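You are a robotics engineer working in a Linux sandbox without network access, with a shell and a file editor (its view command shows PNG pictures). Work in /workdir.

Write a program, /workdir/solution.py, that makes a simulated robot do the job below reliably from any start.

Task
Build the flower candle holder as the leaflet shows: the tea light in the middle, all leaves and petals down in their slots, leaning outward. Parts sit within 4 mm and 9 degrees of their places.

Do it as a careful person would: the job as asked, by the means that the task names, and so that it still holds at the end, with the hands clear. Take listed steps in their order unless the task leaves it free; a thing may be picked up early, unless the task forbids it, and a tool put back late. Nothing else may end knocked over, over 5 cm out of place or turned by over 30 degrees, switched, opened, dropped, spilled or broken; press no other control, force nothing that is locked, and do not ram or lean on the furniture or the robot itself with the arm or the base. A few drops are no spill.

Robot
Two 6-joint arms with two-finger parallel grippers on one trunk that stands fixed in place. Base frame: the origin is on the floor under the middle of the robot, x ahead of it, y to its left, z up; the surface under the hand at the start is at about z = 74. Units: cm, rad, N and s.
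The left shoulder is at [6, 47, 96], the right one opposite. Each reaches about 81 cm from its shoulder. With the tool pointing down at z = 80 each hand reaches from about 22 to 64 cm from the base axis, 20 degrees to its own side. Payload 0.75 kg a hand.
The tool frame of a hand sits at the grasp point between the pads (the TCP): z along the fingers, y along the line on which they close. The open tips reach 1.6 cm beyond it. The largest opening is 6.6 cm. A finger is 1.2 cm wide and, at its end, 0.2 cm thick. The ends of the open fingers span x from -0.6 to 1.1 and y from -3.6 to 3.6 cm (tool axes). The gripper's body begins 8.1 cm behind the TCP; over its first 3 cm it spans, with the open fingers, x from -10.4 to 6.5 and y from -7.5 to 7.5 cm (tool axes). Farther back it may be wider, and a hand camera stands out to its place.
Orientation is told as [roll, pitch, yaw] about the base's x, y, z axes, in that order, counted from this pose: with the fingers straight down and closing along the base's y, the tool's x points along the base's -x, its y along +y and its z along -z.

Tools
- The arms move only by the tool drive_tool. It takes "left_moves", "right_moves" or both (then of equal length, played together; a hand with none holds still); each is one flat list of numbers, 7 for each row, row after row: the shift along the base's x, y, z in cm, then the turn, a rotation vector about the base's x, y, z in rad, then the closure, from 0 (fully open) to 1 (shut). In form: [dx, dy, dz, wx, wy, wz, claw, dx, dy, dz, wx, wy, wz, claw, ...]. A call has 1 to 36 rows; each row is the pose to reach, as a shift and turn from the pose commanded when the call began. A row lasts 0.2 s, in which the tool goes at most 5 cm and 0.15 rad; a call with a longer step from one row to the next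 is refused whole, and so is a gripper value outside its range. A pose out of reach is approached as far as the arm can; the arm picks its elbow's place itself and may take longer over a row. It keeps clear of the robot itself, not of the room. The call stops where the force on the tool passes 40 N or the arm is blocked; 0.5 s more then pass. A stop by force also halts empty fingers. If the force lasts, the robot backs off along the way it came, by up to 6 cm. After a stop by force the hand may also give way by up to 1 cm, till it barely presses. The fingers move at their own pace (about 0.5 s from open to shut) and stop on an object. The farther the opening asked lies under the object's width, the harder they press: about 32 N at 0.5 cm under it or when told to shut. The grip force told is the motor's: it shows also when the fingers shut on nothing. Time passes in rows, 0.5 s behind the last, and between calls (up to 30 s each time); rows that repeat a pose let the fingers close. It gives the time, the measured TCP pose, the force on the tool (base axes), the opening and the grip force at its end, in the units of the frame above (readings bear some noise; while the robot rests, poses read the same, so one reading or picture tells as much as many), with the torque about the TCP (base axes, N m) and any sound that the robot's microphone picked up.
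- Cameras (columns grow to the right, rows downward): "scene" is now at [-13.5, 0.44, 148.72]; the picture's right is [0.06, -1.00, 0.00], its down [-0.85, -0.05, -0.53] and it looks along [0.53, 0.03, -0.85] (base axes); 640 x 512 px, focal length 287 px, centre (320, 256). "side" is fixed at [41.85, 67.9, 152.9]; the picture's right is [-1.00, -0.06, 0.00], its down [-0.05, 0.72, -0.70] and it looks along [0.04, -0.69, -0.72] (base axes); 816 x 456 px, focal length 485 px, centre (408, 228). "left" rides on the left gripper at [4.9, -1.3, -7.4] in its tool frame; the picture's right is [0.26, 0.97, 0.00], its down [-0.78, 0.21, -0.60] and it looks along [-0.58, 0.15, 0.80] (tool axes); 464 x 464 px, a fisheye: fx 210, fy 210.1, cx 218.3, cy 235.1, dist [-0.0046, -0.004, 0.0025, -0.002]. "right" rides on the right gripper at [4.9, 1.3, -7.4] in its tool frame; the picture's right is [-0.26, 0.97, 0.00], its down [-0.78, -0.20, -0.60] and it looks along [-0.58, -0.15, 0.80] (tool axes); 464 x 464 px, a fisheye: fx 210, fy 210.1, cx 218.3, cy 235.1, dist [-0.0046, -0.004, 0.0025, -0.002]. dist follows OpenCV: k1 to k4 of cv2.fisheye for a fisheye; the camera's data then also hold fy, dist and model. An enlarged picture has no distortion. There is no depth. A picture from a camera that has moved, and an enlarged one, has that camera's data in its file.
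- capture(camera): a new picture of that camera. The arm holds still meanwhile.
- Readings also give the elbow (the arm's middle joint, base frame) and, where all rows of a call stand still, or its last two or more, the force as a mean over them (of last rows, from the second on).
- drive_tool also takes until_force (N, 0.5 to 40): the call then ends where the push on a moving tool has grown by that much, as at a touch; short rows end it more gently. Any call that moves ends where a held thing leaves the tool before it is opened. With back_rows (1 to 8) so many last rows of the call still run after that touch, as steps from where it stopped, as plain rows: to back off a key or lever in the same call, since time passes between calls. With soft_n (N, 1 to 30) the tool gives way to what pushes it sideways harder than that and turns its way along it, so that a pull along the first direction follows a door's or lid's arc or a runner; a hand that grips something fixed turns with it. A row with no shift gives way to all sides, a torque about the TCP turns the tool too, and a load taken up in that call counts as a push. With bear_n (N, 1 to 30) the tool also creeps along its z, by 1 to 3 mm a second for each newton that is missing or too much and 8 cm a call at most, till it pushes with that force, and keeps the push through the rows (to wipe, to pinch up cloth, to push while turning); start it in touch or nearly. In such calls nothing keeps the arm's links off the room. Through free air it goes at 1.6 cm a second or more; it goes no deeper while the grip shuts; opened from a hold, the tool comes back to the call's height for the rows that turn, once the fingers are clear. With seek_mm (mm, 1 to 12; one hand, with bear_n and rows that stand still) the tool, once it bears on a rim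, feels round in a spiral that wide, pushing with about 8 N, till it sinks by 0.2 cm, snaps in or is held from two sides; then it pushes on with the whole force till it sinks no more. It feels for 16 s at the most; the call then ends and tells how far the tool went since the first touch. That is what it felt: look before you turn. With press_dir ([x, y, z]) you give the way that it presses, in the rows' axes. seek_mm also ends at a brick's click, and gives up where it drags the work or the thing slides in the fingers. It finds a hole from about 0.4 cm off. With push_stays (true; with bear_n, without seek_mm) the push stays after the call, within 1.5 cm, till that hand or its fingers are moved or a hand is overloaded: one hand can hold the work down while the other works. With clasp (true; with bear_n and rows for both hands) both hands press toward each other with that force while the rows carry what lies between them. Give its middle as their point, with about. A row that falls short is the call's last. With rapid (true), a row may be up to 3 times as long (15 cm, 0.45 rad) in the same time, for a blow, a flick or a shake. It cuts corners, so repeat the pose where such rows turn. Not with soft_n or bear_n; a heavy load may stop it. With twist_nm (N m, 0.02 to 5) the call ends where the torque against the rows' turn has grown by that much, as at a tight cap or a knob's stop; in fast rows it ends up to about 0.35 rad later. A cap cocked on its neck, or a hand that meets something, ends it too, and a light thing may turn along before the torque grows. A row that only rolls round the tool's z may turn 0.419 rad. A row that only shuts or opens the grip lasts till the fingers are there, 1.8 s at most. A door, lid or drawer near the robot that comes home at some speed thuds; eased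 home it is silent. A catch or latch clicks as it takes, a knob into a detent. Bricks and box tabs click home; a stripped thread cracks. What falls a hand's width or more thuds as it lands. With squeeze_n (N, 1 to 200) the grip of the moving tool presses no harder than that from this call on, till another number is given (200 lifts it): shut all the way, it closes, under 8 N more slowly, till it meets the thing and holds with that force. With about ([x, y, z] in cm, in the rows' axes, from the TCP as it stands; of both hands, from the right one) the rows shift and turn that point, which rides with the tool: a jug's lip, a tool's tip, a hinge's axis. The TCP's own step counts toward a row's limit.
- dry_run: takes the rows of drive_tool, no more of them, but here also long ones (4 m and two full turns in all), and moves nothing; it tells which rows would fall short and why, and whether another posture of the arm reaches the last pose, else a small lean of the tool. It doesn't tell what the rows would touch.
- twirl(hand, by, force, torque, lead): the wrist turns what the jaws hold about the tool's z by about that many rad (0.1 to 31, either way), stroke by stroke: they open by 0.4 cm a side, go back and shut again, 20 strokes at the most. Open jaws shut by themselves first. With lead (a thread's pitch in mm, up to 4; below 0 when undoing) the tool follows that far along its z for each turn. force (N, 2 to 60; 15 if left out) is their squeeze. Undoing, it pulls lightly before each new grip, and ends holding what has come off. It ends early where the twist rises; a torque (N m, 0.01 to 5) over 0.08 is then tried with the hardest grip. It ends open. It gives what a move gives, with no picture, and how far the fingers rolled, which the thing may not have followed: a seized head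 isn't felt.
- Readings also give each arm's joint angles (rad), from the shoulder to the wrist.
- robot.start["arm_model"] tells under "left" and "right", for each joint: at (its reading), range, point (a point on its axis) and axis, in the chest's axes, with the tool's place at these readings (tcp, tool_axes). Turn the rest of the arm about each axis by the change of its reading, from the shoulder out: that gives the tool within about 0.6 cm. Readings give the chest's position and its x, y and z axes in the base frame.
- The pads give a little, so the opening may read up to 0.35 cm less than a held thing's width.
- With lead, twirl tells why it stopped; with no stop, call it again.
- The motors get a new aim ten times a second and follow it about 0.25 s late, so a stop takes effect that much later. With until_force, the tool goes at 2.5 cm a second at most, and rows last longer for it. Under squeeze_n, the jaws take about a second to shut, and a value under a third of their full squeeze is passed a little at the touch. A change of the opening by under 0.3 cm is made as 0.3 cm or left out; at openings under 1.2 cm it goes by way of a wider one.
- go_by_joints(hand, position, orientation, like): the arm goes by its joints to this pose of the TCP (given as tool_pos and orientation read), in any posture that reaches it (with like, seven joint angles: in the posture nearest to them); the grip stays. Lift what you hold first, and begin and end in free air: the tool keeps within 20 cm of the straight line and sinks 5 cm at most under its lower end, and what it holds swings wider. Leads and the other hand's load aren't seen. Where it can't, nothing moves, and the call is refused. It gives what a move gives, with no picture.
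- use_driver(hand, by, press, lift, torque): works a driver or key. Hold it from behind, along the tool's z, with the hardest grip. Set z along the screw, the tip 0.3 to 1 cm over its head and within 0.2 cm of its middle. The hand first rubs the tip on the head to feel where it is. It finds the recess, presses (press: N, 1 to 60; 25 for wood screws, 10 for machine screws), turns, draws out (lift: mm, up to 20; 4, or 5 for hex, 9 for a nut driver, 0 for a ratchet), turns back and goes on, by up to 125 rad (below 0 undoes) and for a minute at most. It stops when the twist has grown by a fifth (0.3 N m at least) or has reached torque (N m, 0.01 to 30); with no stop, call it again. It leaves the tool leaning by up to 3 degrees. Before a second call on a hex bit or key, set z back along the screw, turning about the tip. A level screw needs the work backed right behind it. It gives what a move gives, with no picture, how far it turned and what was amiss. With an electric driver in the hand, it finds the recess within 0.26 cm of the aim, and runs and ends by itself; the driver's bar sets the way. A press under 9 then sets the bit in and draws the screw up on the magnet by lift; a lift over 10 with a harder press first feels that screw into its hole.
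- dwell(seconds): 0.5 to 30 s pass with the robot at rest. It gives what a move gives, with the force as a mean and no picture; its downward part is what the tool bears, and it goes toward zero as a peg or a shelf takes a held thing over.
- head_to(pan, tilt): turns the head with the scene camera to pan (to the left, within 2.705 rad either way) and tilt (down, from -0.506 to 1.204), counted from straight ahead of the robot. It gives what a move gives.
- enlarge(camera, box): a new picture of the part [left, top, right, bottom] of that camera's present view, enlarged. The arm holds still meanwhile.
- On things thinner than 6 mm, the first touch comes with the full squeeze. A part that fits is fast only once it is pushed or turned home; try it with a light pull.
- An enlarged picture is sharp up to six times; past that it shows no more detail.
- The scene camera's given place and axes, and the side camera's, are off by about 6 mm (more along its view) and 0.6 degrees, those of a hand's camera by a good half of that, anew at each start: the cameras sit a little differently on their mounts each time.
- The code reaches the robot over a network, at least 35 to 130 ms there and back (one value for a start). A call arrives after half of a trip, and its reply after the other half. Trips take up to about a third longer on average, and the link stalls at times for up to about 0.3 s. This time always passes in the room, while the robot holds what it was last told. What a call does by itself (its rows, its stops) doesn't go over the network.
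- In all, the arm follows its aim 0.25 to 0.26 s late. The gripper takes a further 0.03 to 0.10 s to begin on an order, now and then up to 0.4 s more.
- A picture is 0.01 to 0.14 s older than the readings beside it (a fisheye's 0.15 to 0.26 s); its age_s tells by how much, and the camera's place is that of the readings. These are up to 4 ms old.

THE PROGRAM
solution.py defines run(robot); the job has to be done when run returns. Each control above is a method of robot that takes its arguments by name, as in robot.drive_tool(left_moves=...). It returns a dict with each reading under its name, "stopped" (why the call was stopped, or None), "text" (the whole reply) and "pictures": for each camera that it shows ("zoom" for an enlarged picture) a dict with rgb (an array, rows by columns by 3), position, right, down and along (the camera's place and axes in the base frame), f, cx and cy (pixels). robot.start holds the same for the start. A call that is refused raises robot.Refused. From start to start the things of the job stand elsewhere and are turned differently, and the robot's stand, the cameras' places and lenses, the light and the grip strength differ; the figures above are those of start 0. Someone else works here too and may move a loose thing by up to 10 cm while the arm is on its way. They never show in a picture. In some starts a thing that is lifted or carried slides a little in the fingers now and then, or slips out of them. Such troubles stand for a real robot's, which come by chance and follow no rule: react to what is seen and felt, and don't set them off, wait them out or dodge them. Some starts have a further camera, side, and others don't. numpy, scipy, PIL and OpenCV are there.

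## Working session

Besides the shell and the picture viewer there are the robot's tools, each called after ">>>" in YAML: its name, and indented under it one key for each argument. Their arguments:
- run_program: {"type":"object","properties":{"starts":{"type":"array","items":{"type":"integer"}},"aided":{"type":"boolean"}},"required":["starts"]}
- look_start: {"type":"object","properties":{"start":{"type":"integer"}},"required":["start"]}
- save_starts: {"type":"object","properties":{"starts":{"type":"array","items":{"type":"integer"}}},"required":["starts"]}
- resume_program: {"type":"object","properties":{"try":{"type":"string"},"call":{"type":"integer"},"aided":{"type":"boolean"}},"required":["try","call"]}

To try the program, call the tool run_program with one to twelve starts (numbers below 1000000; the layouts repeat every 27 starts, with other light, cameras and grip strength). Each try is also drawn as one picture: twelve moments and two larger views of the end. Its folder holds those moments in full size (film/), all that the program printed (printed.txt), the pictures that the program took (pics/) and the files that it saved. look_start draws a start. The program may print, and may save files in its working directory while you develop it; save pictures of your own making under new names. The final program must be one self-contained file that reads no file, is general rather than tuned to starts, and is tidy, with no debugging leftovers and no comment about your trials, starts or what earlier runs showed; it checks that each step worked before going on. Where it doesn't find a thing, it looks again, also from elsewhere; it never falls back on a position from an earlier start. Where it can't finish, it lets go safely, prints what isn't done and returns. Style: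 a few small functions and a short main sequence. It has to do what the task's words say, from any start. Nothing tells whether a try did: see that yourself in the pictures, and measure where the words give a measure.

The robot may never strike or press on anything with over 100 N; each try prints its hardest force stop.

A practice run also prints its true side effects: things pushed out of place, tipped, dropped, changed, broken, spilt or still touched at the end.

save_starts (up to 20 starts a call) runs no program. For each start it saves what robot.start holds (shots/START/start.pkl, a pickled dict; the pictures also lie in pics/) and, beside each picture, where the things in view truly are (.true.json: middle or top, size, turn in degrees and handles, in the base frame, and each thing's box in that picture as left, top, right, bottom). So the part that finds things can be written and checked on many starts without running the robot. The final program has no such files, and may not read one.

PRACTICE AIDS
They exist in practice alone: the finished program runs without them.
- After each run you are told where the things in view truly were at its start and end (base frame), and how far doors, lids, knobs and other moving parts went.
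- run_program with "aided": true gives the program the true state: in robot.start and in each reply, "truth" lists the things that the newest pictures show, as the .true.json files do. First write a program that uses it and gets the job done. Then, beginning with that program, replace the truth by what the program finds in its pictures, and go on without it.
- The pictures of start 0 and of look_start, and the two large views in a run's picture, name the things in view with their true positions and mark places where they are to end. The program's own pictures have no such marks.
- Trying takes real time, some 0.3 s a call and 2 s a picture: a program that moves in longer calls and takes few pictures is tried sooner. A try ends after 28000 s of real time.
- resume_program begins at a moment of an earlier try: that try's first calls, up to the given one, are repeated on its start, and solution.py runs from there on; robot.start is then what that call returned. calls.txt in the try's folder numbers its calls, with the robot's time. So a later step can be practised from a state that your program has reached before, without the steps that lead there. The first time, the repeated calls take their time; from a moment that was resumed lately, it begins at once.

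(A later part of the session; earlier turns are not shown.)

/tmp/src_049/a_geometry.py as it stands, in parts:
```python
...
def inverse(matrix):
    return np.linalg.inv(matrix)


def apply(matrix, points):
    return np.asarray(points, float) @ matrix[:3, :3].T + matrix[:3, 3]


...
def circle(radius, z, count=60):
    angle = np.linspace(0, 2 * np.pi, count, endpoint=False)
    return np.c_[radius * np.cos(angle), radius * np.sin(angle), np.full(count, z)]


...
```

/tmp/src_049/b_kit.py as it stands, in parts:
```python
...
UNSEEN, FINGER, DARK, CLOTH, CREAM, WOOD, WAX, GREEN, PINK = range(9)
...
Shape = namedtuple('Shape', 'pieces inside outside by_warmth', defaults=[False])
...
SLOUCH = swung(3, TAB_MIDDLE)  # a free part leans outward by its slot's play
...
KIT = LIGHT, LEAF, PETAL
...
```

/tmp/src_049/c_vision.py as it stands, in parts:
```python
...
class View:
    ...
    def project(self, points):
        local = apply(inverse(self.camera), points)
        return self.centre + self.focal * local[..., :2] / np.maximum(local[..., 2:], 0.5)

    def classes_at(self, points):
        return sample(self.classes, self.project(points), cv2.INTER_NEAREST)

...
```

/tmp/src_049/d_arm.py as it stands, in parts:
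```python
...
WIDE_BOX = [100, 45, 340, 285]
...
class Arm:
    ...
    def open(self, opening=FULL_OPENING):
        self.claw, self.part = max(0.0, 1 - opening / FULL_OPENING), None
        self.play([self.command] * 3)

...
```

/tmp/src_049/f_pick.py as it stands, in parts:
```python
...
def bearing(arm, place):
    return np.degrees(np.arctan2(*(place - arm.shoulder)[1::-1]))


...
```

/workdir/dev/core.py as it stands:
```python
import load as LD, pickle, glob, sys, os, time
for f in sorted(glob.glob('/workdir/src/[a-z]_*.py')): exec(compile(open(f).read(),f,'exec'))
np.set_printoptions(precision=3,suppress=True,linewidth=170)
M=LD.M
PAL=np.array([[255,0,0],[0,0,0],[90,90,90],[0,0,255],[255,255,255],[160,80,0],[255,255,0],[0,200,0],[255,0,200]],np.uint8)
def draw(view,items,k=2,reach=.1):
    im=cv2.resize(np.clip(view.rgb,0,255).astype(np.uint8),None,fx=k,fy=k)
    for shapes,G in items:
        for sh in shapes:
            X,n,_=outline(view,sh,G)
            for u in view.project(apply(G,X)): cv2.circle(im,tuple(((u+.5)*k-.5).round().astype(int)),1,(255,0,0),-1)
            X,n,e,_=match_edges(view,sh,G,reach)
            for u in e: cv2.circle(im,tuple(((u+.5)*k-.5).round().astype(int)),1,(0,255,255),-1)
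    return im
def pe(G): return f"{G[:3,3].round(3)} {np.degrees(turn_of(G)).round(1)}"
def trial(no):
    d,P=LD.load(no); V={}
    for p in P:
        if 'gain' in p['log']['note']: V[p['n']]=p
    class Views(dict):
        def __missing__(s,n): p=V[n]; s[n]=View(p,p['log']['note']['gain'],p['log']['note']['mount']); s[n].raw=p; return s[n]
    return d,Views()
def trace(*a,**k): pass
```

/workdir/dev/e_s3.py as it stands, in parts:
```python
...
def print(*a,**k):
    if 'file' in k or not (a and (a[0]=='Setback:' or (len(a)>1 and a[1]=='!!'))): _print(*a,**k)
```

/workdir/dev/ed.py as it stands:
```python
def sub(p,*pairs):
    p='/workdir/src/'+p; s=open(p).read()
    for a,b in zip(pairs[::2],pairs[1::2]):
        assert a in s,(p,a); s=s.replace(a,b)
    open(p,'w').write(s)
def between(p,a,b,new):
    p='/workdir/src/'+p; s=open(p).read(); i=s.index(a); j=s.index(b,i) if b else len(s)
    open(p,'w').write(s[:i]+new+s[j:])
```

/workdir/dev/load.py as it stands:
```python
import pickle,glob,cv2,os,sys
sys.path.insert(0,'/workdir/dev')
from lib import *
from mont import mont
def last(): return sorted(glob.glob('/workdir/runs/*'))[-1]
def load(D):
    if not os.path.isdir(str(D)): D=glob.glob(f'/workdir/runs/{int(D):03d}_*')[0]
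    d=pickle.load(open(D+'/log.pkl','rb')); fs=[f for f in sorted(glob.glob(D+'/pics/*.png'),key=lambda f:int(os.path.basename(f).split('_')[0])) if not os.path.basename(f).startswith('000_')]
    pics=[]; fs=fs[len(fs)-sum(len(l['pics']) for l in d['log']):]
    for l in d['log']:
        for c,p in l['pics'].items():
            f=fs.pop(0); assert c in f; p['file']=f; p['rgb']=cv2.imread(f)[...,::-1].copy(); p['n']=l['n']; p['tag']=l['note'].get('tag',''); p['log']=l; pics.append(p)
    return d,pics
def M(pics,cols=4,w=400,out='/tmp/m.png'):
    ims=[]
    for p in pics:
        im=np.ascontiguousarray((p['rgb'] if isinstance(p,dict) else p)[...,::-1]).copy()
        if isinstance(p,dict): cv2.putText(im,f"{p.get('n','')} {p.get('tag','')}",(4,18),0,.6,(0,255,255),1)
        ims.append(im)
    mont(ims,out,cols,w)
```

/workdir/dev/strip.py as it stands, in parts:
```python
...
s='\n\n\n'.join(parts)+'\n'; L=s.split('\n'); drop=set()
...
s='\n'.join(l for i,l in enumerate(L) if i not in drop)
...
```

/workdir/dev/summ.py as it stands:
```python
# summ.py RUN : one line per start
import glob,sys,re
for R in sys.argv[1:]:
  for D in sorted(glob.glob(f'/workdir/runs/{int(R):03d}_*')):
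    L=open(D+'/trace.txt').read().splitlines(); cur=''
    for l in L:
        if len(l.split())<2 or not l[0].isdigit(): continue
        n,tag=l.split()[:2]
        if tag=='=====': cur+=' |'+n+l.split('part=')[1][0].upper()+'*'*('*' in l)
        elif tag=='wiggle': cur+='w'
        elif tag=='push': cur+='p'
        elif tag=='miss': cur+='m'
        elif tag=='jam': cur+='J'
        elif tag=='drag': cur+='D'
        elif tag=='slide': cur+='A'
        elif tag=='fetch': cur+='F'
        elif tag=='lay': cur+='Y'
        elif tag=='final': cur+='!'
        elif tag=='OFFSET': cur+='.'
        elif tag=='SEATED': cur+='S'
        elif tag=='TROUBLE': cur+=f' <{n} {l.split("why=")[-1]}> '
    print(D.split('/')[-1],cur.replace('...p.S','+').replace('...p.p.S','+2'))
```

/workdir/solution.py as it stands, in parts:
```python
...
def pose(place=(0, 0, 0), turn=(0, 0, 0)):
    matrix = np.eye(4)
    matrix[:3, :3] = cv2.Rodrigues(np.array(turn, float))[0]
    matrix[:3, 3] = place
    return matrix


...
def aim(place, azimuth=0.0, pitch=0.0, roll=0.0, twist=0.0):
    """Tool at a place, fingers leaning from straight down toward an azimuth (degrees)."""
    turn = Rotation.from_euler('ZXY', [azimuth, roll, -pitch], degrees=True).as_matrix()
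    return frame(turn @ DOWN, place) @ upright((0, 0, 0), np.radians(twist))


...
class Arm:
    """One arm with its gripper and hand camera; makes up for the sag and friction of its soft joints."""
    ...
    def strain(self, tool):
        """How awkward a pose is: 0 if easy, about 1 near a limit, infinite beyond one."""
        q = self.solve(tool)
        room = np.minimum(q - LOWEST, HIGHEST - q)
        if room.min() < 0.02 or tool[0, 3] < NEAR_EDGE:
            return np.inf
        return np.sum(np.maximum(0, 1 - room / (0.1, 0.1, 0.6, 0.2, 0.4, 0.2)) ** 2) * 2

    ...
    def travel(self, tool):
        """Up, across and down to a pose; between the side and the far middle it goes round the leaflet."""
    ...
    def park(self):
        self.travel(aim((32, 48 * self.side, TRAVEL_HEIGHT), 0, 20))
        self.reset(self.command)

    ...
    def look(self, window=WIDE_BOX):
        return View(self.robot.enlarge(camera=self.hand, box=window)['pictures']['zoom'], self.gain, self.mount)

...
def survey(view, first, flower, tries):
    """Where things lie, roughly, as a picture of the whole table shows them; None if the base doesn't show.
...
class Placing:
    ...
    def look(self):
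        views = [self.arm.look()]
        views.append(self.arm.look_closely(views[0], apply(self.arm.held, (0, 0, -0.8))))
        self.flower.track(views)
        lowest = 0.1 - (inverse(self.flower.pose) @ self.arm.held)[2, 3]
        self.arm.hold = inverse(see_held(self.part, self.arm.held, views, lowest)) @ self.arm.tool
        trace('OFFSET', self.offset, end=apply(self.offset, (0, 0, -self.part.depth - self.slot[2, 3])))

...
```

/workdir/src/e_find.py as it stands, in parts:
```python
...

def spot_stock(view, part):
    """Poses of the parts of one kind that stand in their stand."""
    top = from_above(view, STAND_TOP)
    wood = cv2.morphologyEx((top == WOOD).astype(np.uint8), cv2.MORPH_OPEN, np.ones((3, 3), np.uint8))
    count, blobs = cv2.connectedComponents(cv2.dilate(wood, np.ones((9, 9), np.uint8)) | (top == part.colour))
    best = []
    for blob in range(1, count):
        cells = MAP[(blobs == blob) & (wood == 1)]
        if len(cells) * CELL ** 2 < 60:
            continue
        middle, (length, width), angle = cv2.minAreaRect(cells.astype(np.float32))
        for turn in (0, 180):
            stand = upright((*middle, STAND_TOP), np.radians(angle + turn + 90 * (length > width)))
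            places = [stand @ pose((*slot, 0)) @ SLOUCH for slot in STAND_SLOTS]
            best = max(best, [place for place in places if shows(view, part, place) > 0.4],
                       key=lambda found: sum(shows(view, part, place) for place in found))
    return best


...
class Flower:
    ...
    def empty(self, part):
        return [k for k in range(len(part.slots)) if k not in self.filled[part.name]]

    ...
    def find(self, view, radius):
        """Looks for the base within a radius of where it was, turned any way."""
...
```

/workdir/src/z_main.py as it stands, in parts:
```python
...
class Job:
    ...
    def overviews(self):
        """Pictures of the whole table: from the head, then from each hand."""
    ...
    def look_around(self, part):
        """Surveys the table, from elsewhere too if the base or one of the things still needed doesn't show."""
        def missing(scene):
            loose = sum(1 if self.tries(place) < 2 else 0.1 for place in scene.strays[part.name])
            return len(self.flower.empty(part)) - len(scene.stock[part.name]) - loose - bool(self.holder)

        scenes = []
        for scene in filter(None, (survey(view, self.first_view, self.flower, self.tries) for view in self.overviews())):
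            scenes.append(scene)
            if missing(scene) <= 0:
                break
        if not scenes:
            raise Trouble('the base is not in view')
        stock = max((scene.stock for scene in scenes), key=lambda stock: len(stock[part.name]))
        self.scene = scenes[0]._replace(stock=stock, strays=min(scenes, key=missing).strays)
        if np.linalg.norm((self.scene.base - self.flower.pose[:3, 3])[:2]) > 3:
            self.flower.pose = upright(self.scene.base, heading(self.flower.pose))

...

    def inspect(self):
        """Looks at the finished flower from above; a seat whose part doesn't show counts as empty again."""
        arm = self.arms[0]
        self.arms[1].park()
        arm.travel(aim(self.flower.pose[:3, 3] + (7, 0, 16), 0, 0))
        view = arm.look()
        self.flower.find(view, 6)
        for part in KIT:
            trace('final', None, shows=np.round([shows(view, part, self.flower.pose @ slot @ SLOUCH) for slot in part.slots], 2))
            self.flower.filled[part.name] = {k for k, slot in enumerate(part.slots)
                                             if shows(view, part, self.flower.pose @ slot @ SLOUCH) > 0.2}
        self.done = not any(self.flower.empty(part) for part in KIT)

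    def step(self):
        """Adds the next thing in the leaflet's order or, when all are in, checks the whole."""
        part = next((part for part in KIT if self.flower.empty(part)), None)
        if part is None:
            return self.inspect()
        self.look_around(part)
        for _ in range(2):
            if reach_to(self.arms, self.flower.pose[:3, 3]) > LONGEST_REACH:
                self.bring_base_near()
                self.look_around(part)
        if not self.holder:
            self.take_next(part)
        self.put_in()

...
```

```bash
cd /workdir; awk '$1>=810 && $1<=832' runs/053_start225/trace.txt | cut -c1-200; grep -n "final" runs/053_start225/trace.txt; python dev/summ.py 53 | grep -E "start(225|236)" | cut -c1-1500; cd dev; python - <<'E'
from core import *
out=[]
for r,ns in (('053_start225',(810,831,837)),('053_start228',(63,117,122))):
    d,V=trial('/workdir/runs/'+r)
    for n in ns:
        v=V[n]; N=[x for x in d['notes'] if x['view']==n and x['shapes']]
        im=draw(v,[([Shape(*s) for s in x['shapes']],x.get('pose',x['G'])) for x in N],reach=.05); cv2.putText(im,f'{r}:{n}',(5,40),0,1.4,(255,255,0),2); out.append(im)
M(out,3,560)
E
```

```text
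810 survey  base=[35.5  -4.25 76.4 ] stock=[0, 0, 0] strays=[0, [[45.0, -1.0]], 0]
814   flower [36.85 -3.97 76.53] [ 0.4 -0.3 42.4] share=0.77 moved=[ 0.44 -0.34 -1.78]
814 loose [37.   -4.09 77.52] [ 0.4 -0.5 55. ] share=1.00 moved=[ 0.58 -0.47  0.17]
814 plan  cost=18.37 hand=right width=3.80 lean=1.56 slope=6.26 roll=5.79 flip=False crowd=17.50
816   flower [36.85 -4.   76.5 ] [ 0.1  0.3 42.4] share=0.78 moved=[-0.   -0.04 -0.03]
816 loose [36.95 -4.1  77.4 ] [ 0.6  0.4 55. ] share=0.92 moved=[-0.05 -0.01 -0.12]
818   flower [36.99 -3.89 76.52] [-0.3 -0.3 42.5] share=0.79 moved=[0.14 0.11 0.02]
818 loose [37.08 -4.03 77.47] [ 0.3  0.4 55. ] share=1.00 moved=[0.12 0.07 0.07]
820   flower [37.02 -3.84 76.49] [-0.4 -0.1 42.5] share=0.78 moved=[ 0.03  0.05 -0.03]
820 loose [37.09 -3.94 77.39] [ 1.4  0.8 55. ] share=0.71 moved=[ 0.01  0.09 -0.08]
822   flower [37.11 -3.78 76.49] [-0.5  0.1 42.8] share=0.72 moved=[0.09 0.06 0.01]
822 loose [37.2  -3.91 77.45] [ 0.3  0.1 55. ] share=0.93 moved=[0.11 0.03 0.06]
822 grip [-0.14 -0.01 -0.49] [-0.  -1.3  0.1]
823 shut  width=3.67
823 slide  at=[37.2  -3.91 77.45] way=[-4.2   3.91 -0.  ] hand=right
831 base [35.18 -2.13 77.46] [ 2.1 -3.  46.1] share=0.03 moved=[ 2.18 -2.13  1.06] yaw=2.00
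831 TROUBLE  why=the base is not clearly seen
403:619 final  shows=[0.92]
404:619 final  shows=[0.93 0.9  0.23 0.57 0.2 ]
405:619 final  shows=[0.97 1.   0.7  0.77 1.  ]
053_start225 D |46T*...w.p.S |92L+ |133L+ |172L <188 injected slip>  |198L*FY |233L*FY |268L*+ |306L...w.p.S |349L+ |388P+ |432P <448 injected slip>  |453P+ |493P+ |537P+ |580P+!!! |629L* <644 the fingers have missed the leaf>  |654L* <671 the fingers have missed the leaf>  |687L*F <694 the leaf is not where it was>  |710L* <725 the fingers have missed the leaf>  |746L* <761 the fingers have missed the leaf>  |782L* <793 left arm cannot reach [43.5 -3.6 79. ]> A <831 the base is not clearly seen>  <853 no tea light at [37.  8.]>  <875 no tea light at [37.  8.]>  <898 no tea light at [39. 38.]>  <921 no tea light at [41. 30.]>  <944 no tea light at [42. 22.]> 
053_start236 D |42T*...w.p.S |86L+ |127L...m..p.S |173L <188 injected slip>  |205L+ |256L+ |301L*FY |336L* <354 injected slip>  |364L*F <379 the fingers have missed the leaf>  |389L*F <394 the leaf is not where it was>  |414L*F <429 the fingers have missed the leaf> AS |484L*F <492 left arm stopped: stopped in row 7 (left hand): the force on the tool passed its limit at >  |513L*F <521 left arm stopped: stopped in row 8 (left hand): the force on the tool passed its limit at >  |542L*F <551 left arm stopped: stopped in row 6 (left hand): the force on the tool passed its limit at >  |573L*F <588 the leaf is not where it was>  |609L*F <617 left arm stopped: stopped in row 7 (left hand): the force on the tool passed its limit at >  <650 no leaf at [33. -7.]>  <673 no leaf at [44.  7.]>  <695 no leaf at [44.  7.]>  <728 no leaf at [45.  7.]> Traceback (most recent call last):
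  File "<stdin>", line 6, in <module>
  File "/workdir/dev/core.py", line 21, in __missing__
    def __missing__(s,n): p=V[n]; s[n]=View(p,p['log']['note']['gain'],p['log']['note']['mount']); s[n].raw=p; return s[n]
                            ~^^^
KeyError: 810
```

View /tmp/m.png

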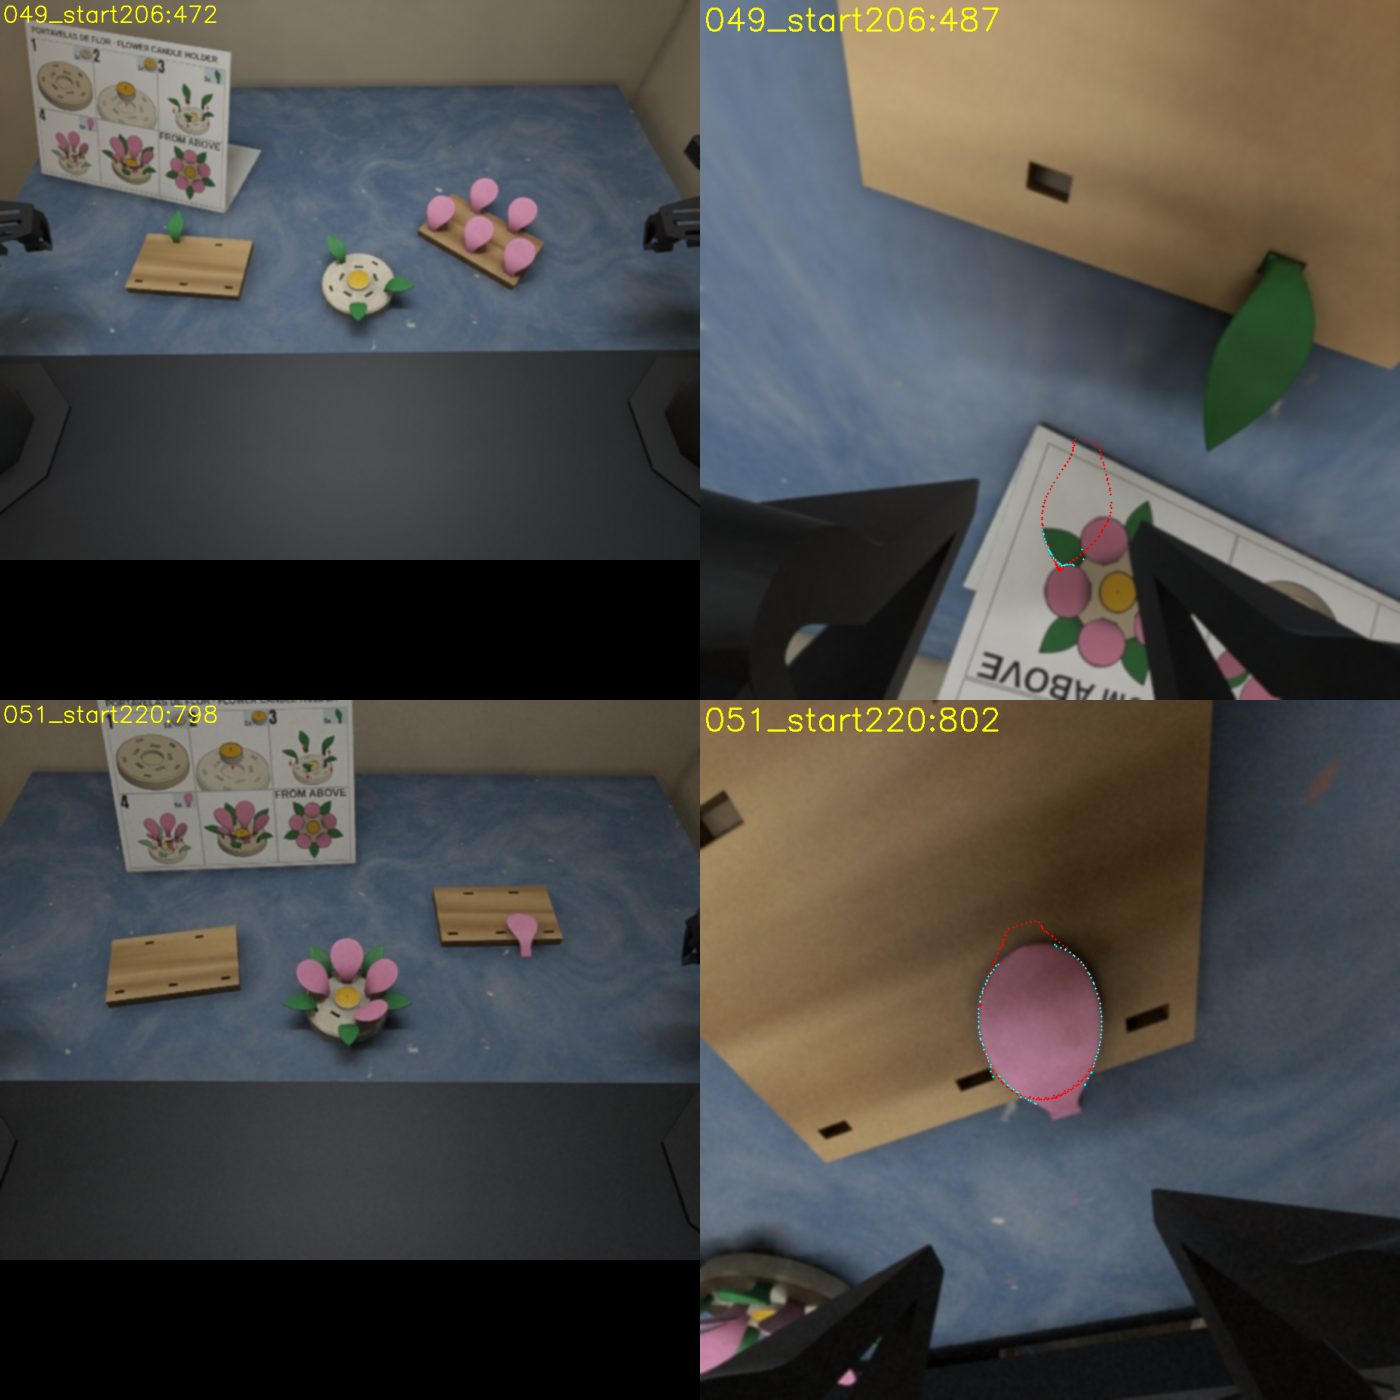

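```bash
cd /workdir/dev; python - <<'E'
from core import *
out=[]
for r,ns in (('053_start225',(619,)),('053_start228',(63,117,122))):
    d,V=trial('/workdir/runs/'+r)
    for n in ns:
        try: v=V[n]
        except KeyError: n=[x['view'] for x in d['notes'] if x['n']==n and x['view']][0]; print('view',n); 
        try: v=V[n]
        except KeyError: print('no',n); continue
        N=[x for x in d['notes'] if x['view']==n and x['shapes']]
        im=draw(v,[([Shape(*s) for s in x['shapes']],x.get('pose',x['G'])) for x in N],reach=.05); cv2.putText(im,f'{r}:{n}',(5,40),0,1.4,(255,255,0),2); out.append(im)
M(out,2,750)
import re
rows=[]
for f in sorted(glob.glob('/workdir/runs/0[45]*_start*/trace.txt')):
    L=[l for l in open(f) if ' final ' in l]
    if L: rows.append((min(float(x) for l in L[:3] for x in re.search(r'\[(.*)\]',l).group(1).split()),f[14:26]))
print(len(rows),sorted(rows)[:14])
E
```

```text
view 115
view 120
44 [(0.2, '053_start225'), (0.23, '045_start53/'), (0.27, '047_start16/'), (0.3, '044_start22/'), (0.3, '045_start29/'), (0.3, '047_start2/t'), (0.3, '053_start231'), (0.33, '047_start22/'), (0.33, '048_start205'), (0.33, '051_start218'), (0.33, '051_start222'), (0.37, '047_start15/'), (0.37, '051_start223'), (0.37, '052_start227')]
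```

View /tmp/m.png

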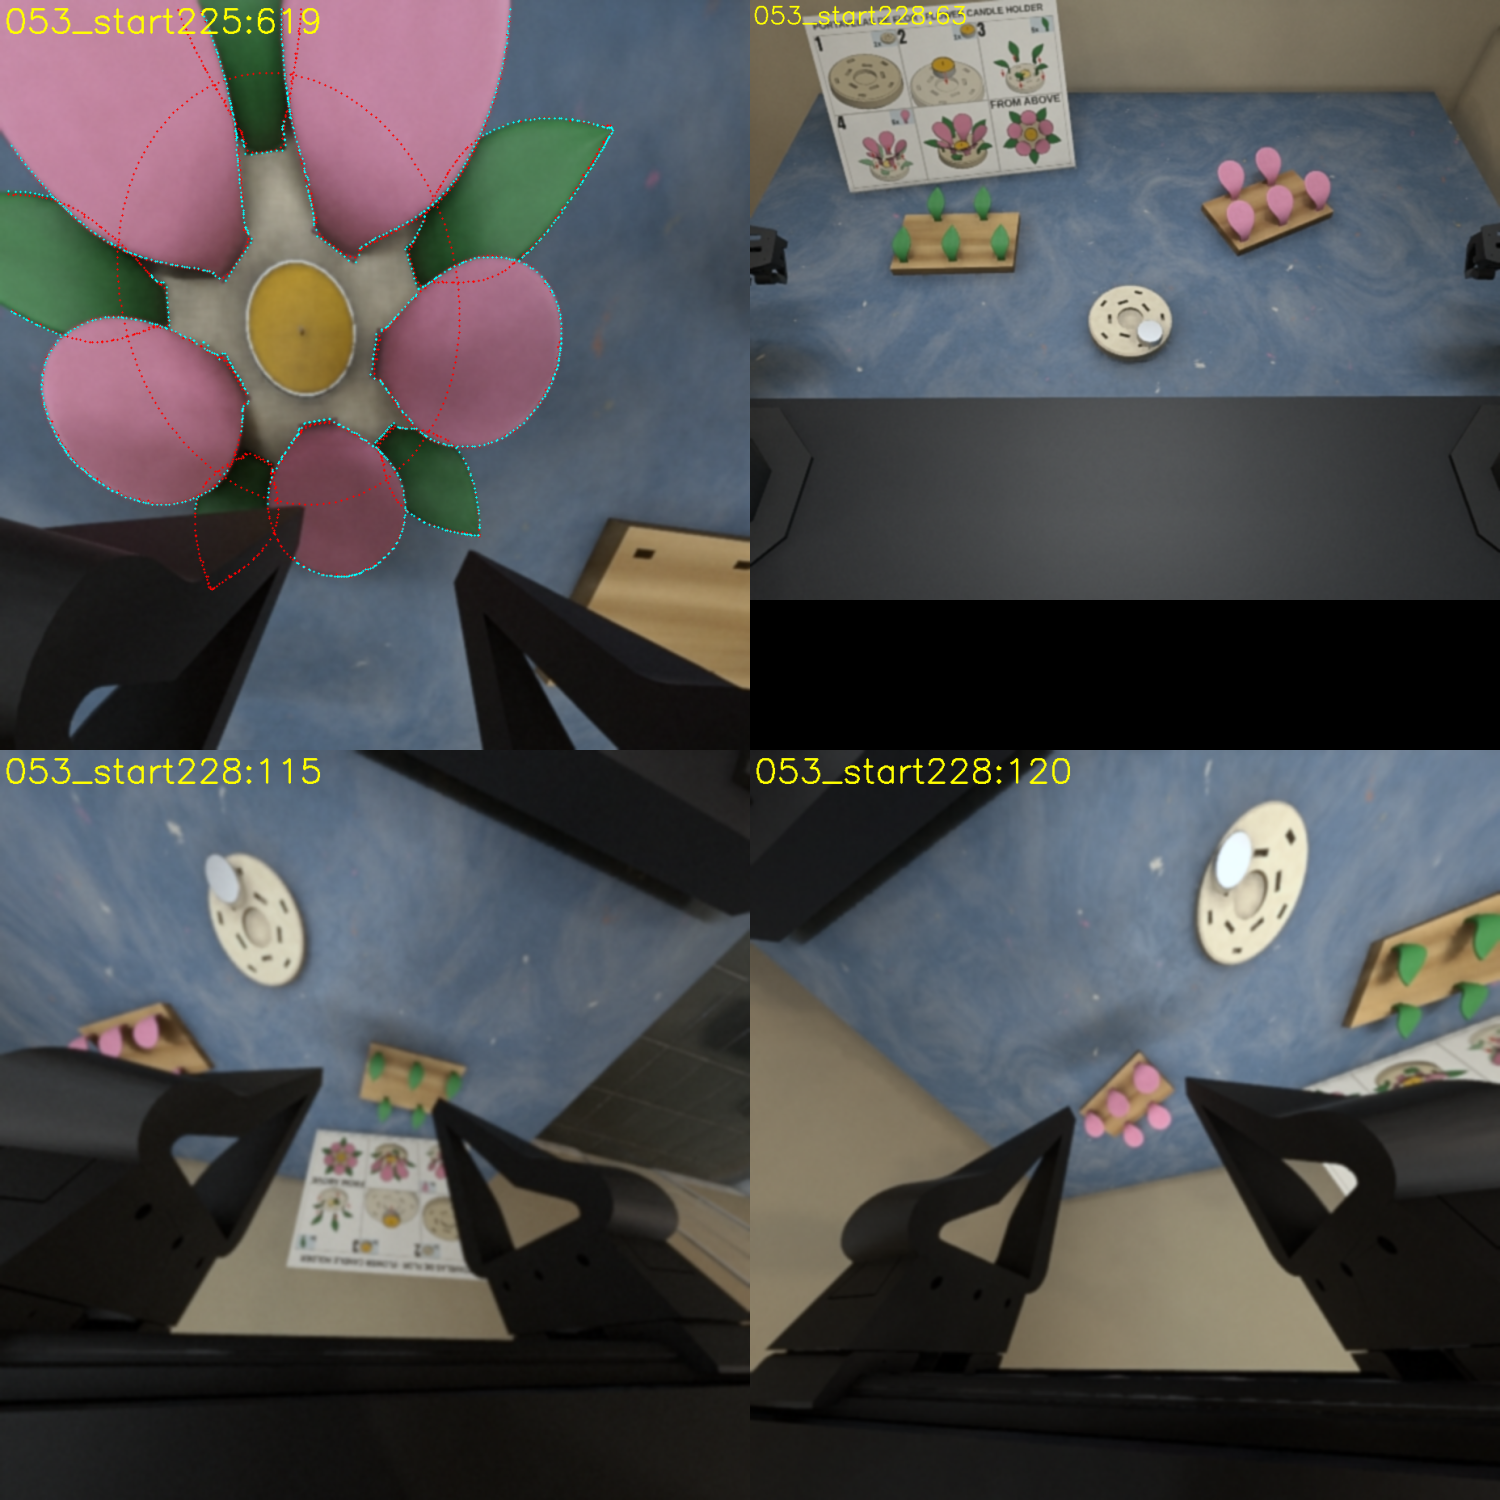

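```bash
cd /workdir/dev; awk '$1>=354 && $1<=495' ../runs/053_start236/trace.txt | grep -E "survey|lying|plan|slide|base|TROUBLE|SEATED" | cut -c1-170; python - <<'E'
from core import *
pres=[];miss=[]
def bg(v,part,w): return np.isin(v.classes_at(apply(w,part.face)),(CLOTH,CREAM,WOOD)).mean()
for r in sorted(glob.glob('/workdir/runs/04[57]_start*')):
    d,V=trial(r); N=d['notes']
    i=[k for k,x in enumerate(N) if x['tag']=='final']
    if not i: continue
    b=N[i[0]-1]
    try: v=V[b['view']]
    except KeyError: continue
    pres.append([max(bg(v,p,b['G']@s@SLOUCH) for s in p.slots) for p in KIT])
print(np.max(pres,0),len(pres))
# empty seats as seen in the placing views of the last leaf / last petal
r='/workdir/runs/047_start16'; d,V=trial(r); nums=[x for x in d['notes'] if x['tag']=='=====']
for x in d['notes']:
    if x['tag']=='base' and x['n']>200:
        v=V[x['view']]; print(x['n'],[np.round([bg(v,p,x['G']@s@SLOUCH) for s in p.slots],1) for p in KIT])
E
```

```text
354 TROUBLE  why=injected slip
360 survey  base=[33.75 -1.5  76.4 ] stock=[0, 0, 5] strays=[0, [[32.0, 7.0]], 0]
364 lying [34.73  7.08 75.27] [  65.4  -53.8 -132.7] share=0.95 tilt=63.72 roll=45.54 low=74.22
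369 plan  cost=9.74 hand=left width=3.00 lean=4.00 slope=41.74 roll=0.00 flip=True crowd=8.73
379 TROUBLE  why=the fingers have missed the leaf
385 survey  base=[34.   -2.25 76.4 ] stock=[0, 0, 5] strays=[0, [[32.0, 4.0]], 0]
389 lying [34.61  5.65 75.42] [  57.3  -61.9 -110.3] share=0.74 tilt=69.33 roll=63.15 low=74.43
394 TROUBLE  why=the leaf is not where it was
400 survey  base=[34.   -2.25 76.4 ] stock=[0, 0, 5] strays=[0, [[32.0, 4.0]], 0]
401 survey  base=[33.75 -2.25 76.4 ] stock=[0, 0, 5] strays=[0, [[32.0, 4.0]], 0]
406 survey  base=[36.   -3.75 76.4 ] stock=[0, 0, 3] strays=[0, [[34.0, 3.0]], 0]
410 lying [35.07  5.31 74.63] [  72.2  -63.2 -121.2] share=0.48 tilt=74.53 roll=54.19 low=73.04
414 lying [34.85  5.44 75.41] [  61.3  -60.3 -109.3] share=0.81 tilt=70.77 roll=62.49 low=74.42
419 plan  cost=48.79 hand=left width=0.60 lean=50.62 slope=22.06 roll=-70.00 flip=True crowd=44.70
429 TROUBLE  why=the fingers have missed the leaf
435 survey  base=[35.5  -4.25 76.4 ] stock=[0, 0, 5] strays=[0, [[31.0, 5.0]], 0]
436 survey  base=[35.5  -4.25 76.4 ] stock=[0, 0, 5] strays=[0, [[31.0, 5.0]], 0]
441 survey  base=[37.75 -5.25 76.4 ] stock=[0, 0, 3] strays=[0, [[34.0, 4.0]], 0]
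446 survey  base=[34.75 -5.25 76.4 ] stock=[0, 0, 5] strays=[0, [[31.0, 3.0]], 0]
450 plan  cost=8.22 hand=right width=3.80 lean=4.25 slope=8.08 roll=-4.24 flip=False crowd=7.77
455 slide  at=[36.33 -3.45 77.32] way=[-3.33  3.45 -0.  ] hand=right
463 base [34.26 -0.45 76.46] [-1.5 -0.2 19.3] share=0.91 moved=[ 1.26 -0.45  0.06] yaw=0.00
463 SEATED [-0.01  0.07 -0.14] [-2.  -0.2  0. ] share=0.75
469 survey  base=[33.25 -1.   76.4 ] stock=[0, 0, 5] strays=[0, [[31.0, 6.0]], 0]
470 survey  base=[33.25 -1.   76.4 ] stock=[0, 0, 5] strays=[0, [[31.0, 6.0]], 0]
475 survey  base=[35.25 -2.25 76.4 ] stock=[0, 0, 3] strays=[0, [[33.0, 5.0]], 0]
480 survey  base=[32.25 -2.25 76.4 ] stock=[0, 0, 5] strays=[0, 0, 0]
484 lying [34.03  6.77 75.37] [  58.2  -56.6 -117.1] share=0.84 tilt=65.32 roll=56.55 low=74.32
489 plan  cost=12.92 hand=left width=3.00 lean=-4.00 slope=46.40 roll=-8.00 flip=True crowd=7.44
492 TROUBLE  why=left arm stopped: stopped in row 7 (left hand): the force on the tool passed its limit at 
[0.333 0.    0.   ] 20
206 [array([0.]), array([0. , 0. , 0. , 0.4, 1. ]), array([0.3, 0. , 0. , 0.9, 1. ])]
247 [array([0.]), array([0.5, 0. , 0. , 0. , 1. ]), array([1. , 1. , 0.3, 0. , 0. ])]
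288 [array([0.]), array([0. , 0. , 0. , 0. , 0.5]), array([1. , 0.3, 0. , 0. , 1. ])]
327 [array([0.]), array([0., 0., 0., 0., 0.]), array([1. , 0.1, 0.4, 1. , 0.4])]
375 [array([0.]), array([0., 0., 0., 0., 0.]), array([1. , 0.3, 1. , 0. , 0. ])]
419 [array([0.]), array([0., 0., 0., 0., 0.]), array([0.2, 0. , 1. , 0.4, 0. ])]
461 [array([0.]), array([0., 0., 0., 0., 0.]), array([0.5, 0. , 0.3, 0. , 0. ])]
506 [array([0.]), array([0., 0., 0., 0., 0.]), array([0.4, 0. , 0. , 0. , 0. ])]
528 [array([0.]), array([0., 0., 0., 0., 0.]), array([0., 0., 0., 0., 0.])]
```

```bash
cd /workdir/dev; cat > _e.py <<'E'
from ed import *
between('z_main.py','    def inspect(self):','    def step(self):','''    def inspect(self):
        """Looks at the finished flower from above; a seat counts as empty again if the background shows there."""
        for arm in self.arms:
            arm.park()
        arm, flower = self.arms[self.setbacks % 2], self.flower  # after a setback the other hand has a look
        arm.open()
        arm.travel(aim(flower.pose[:3, 3] + (6, 0, 19)))
        view = arm.look()
        flower.find(view, 6)
        for part in KIT:
            trace('final', None, bare=np.round([bare(view, part, flower.pose @ slot @ SLOUCH) for slot in part.slots], 2))
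            flower.filled[part.name] = {k for k, slot in enumerate(part.slots)
                                        if bare(view, part, flower.pose @ slot @ SLOUCH) < 0.35}
        self.done = not any(flower.empty(part) for part in KIT)

''')
sub('e_find.py','''def spot_stock(view''','''def bare(view, part, where):
    """How much of the table or the base shows where a thing would be."""
    return np.mean(np.isin(view.classes_at(apply(where, part.face)), (CLOTH, CREAM)))


def spot_stock(view''')
E
python _e.py; python - <<'E'
from core import *
pres=[]
for r in sorted(glob.glob('/workdir/runs/04[57]_start*')):
    d,V=trial(r); N=d['notes']
    i=[k for k,x in enumerate(N) if x['tag']=='final']
    if not i: continue
    b=N[i[0]-1]
    try: v=V[b['view']]
    except KeyError: continue
    pres.append([max(bare(v,p,b['G']@s@SLOUCH) for s in p.slots) for p in KIT])
print(np.max(pres,0),len(pres))
class R: start=dict(d['start'],pictures={'left':0,'right':0})
for h in('left','right'):
    a=Arm(R,h); print(h,[round(float(a.strain(aim((x+6,y,76.4+19)))),2) for x,y in((34,0),(37,3),(37,-3),(41,0),(30,7),(30,-7),(28,0))])
E
python strip.py; cp -r ../src /tmp/src_054; cp ../solution.py /tmp/clean_054.py
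```

```text
[0. 0. 0.] 20
left [inf, inf, inf, inf, 0.0, inf, 0.16]
right [inf, inf, inf, inf, inf, 0.0, 0.16]
1518 lines
1359 121         for scene in filter(None, (survey(view, self.first_view, self.flower, self.tries) for view in self.overviews())):
unused def run
undefined set()
```

```bash
cd /workdir/dev; python - <<'E'
from core import *
d,V=trial('/workdir/runs/047_start16')
class R: start=dict(d['start'],pictures={'left':0,'right':0})
out=[]
for h in('left','right'):
    a=Arm(R,h)
    # a wide view of this hand with open fingers
    for l in d['log']:
        if l['call']=='enlarge' and l['args']['camera']==h and l['args']['box']==WIDE_BOX: last=l
    n=last['n']; prev=[l for l in d['log'][:n] if h+'_tool_pos' in l['reply']][-1]; a.reading=prev['reply']
    v=V[n]; rel=inverse(a.tool)@v.camera
    for back in ((1,0,-17),(0,0,-17)):
        st=[]
        for x,y in((34,0),(37,3),(37,-3),(41,0),(30,7),(30,-7),(28,0)):
            m=np.array([x,y,76.4]); T=aim(m+(0,0,3),bearing(a,m),15)@pose(back); st.append(round(float(a.strain(T)),2))
        print(h,back,st,T[:3,3])
        m=np.array([34,0,76.4]); T=aim(m+(0,0,3),bearing(a,m),15)@pose(back); v.camera=T@rel
        im=np.clip(v.rgb,0,255).astype(np.uint8).copy()
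        for p in KIT:
            for s in p.slots:
                for u in v.project(apply(pose(m)@s,p.solid)): cv2.circle(im,tuple(u.round().astype(int)),1,(255,255,0),-1)
        out.append(im)
M(out,4,400)
E
```

```text
left (1, 0, -17) [0.0, 0.0, 0.0, 0.0, 0.0, 0.0, 0.0] [25.724  4.859 95.562]
left (0, 0, -17) [0.0, 0.0, 0.0, 0.0, 0.0, 0.0, 0.0] [26.134  3.985 95.821]
right (1, 0, -17) [0.0, 0.0, 0.0, 0.0, 0.0, 0.0, 0.0] [25.724 -4.859 95.562]
right (0, 0, -17) [0.0, 0.0, 0.0, 0.0, 0.0, 0.0, 0.0] [26.134 -3.985 95.821]
```

View /tmp/m.png

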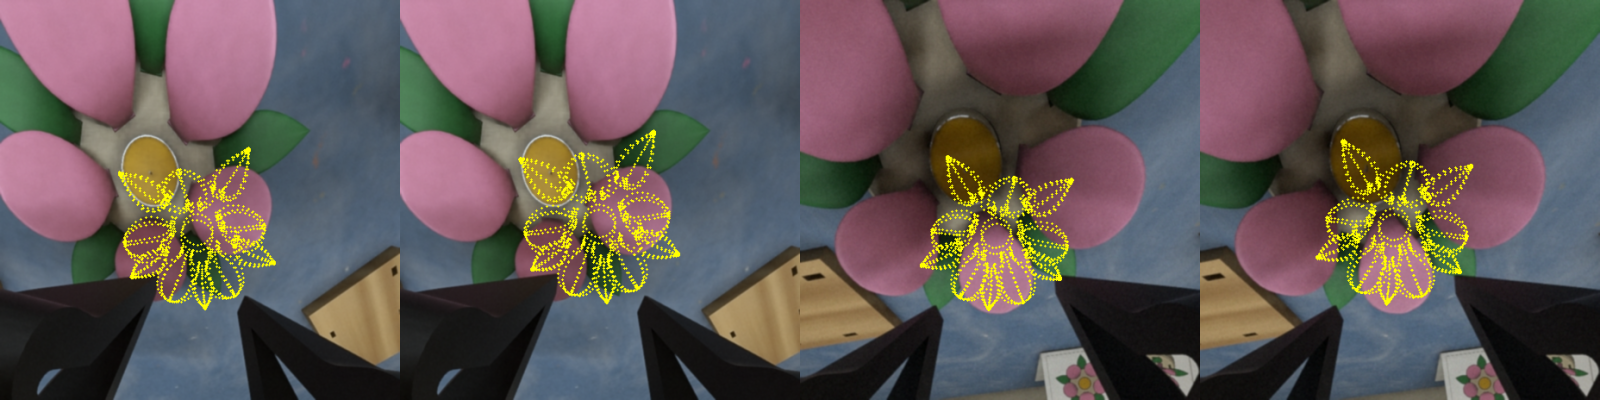

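```bash
cd /workdir/dev; cat > _e.py <<'E'
from ed import *
sub('z_main.py','''        arm.travel(aim(flower.pose[:3, 3] + (6, 0, 19)))
''','''        arm.travel(aim(flower.pose[:3, 3], bearing(arm, flower.pose[:3, 3]), 15) @ pose((-5, 0, -18)))
''','''        scenes = []
        for scene in filter(None, (survey(view, self.first_view, self.flower, self.tries) for view in self.overviews())):
''','''        scenes, surveys = [], (survey(view, self.first_view, self.flower, self.tries) for view in self.overviews())
        for scene in filter(None, surveys):
''')
E
python _e.py; python - <<'E'
from core import *
d,V=trial('/workdir/runs/047_start16')
class R: start=dict(d['start'],pictures={'left':0,'right':0})
out=[]
for h in('left','right'):
    a=Arm(R,h)
    for l in d['log']:
        if l['call']=='enlarge' and l['args']['camera']==h and l['args']['box']==WIDE_BOX: last=l
    n=last['n']; prev=[l for l in d['log'][:n] if h+'_tool_pos' in l['reply']][-1]; a.reading=prev['reply']
    v=V[n]; rel=inverse(a.tool)@v.camera
    st=[]
    for x,y in((34,0),(37,3),(37,-3),(41,0),(30,7),(30,-7),(28,0)):
        m=np.array([x,y,76.4]); T=aim(m,bearing(a,m),15)@pose((-5,0,-18)); st.append(round(float(a.strain(T)),2))
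    m=np.array([34,0,76.4]); T=aim(m,bearing(a,m),15)@pose((-5,0,-18)); v.camera=T@rel; print(h,st,T[:3,3])
    im=np.clip(v.rgb,0,255).astype(np.uint8).copy()
    for p in KIT:
        for s in p.slots:
            for u in v.project(apply(pose(m)@s,p.solid)): cv2.circle(im,tuple(u.round().astype(int)),1,(255,255,0),-1)
    out.append(im)
M(out,2,400)
E
python strip.py; rm -rf /tmp/src_054; cp -r ../src /tmp/src_054; cp ../solution.py /tmp/clean_054.py
```

```text
left [0.0, 0.0, 0.01, 0.0, 0.0, 0.03, 0.0] [34.087 -0.147 95.081]
right [0.0, 0.01, 0.0, 0.0, 0.03, 0.0, 0.0] [34.087  0.147 95.081]
1518 lines
unused def run
undefined set()
```

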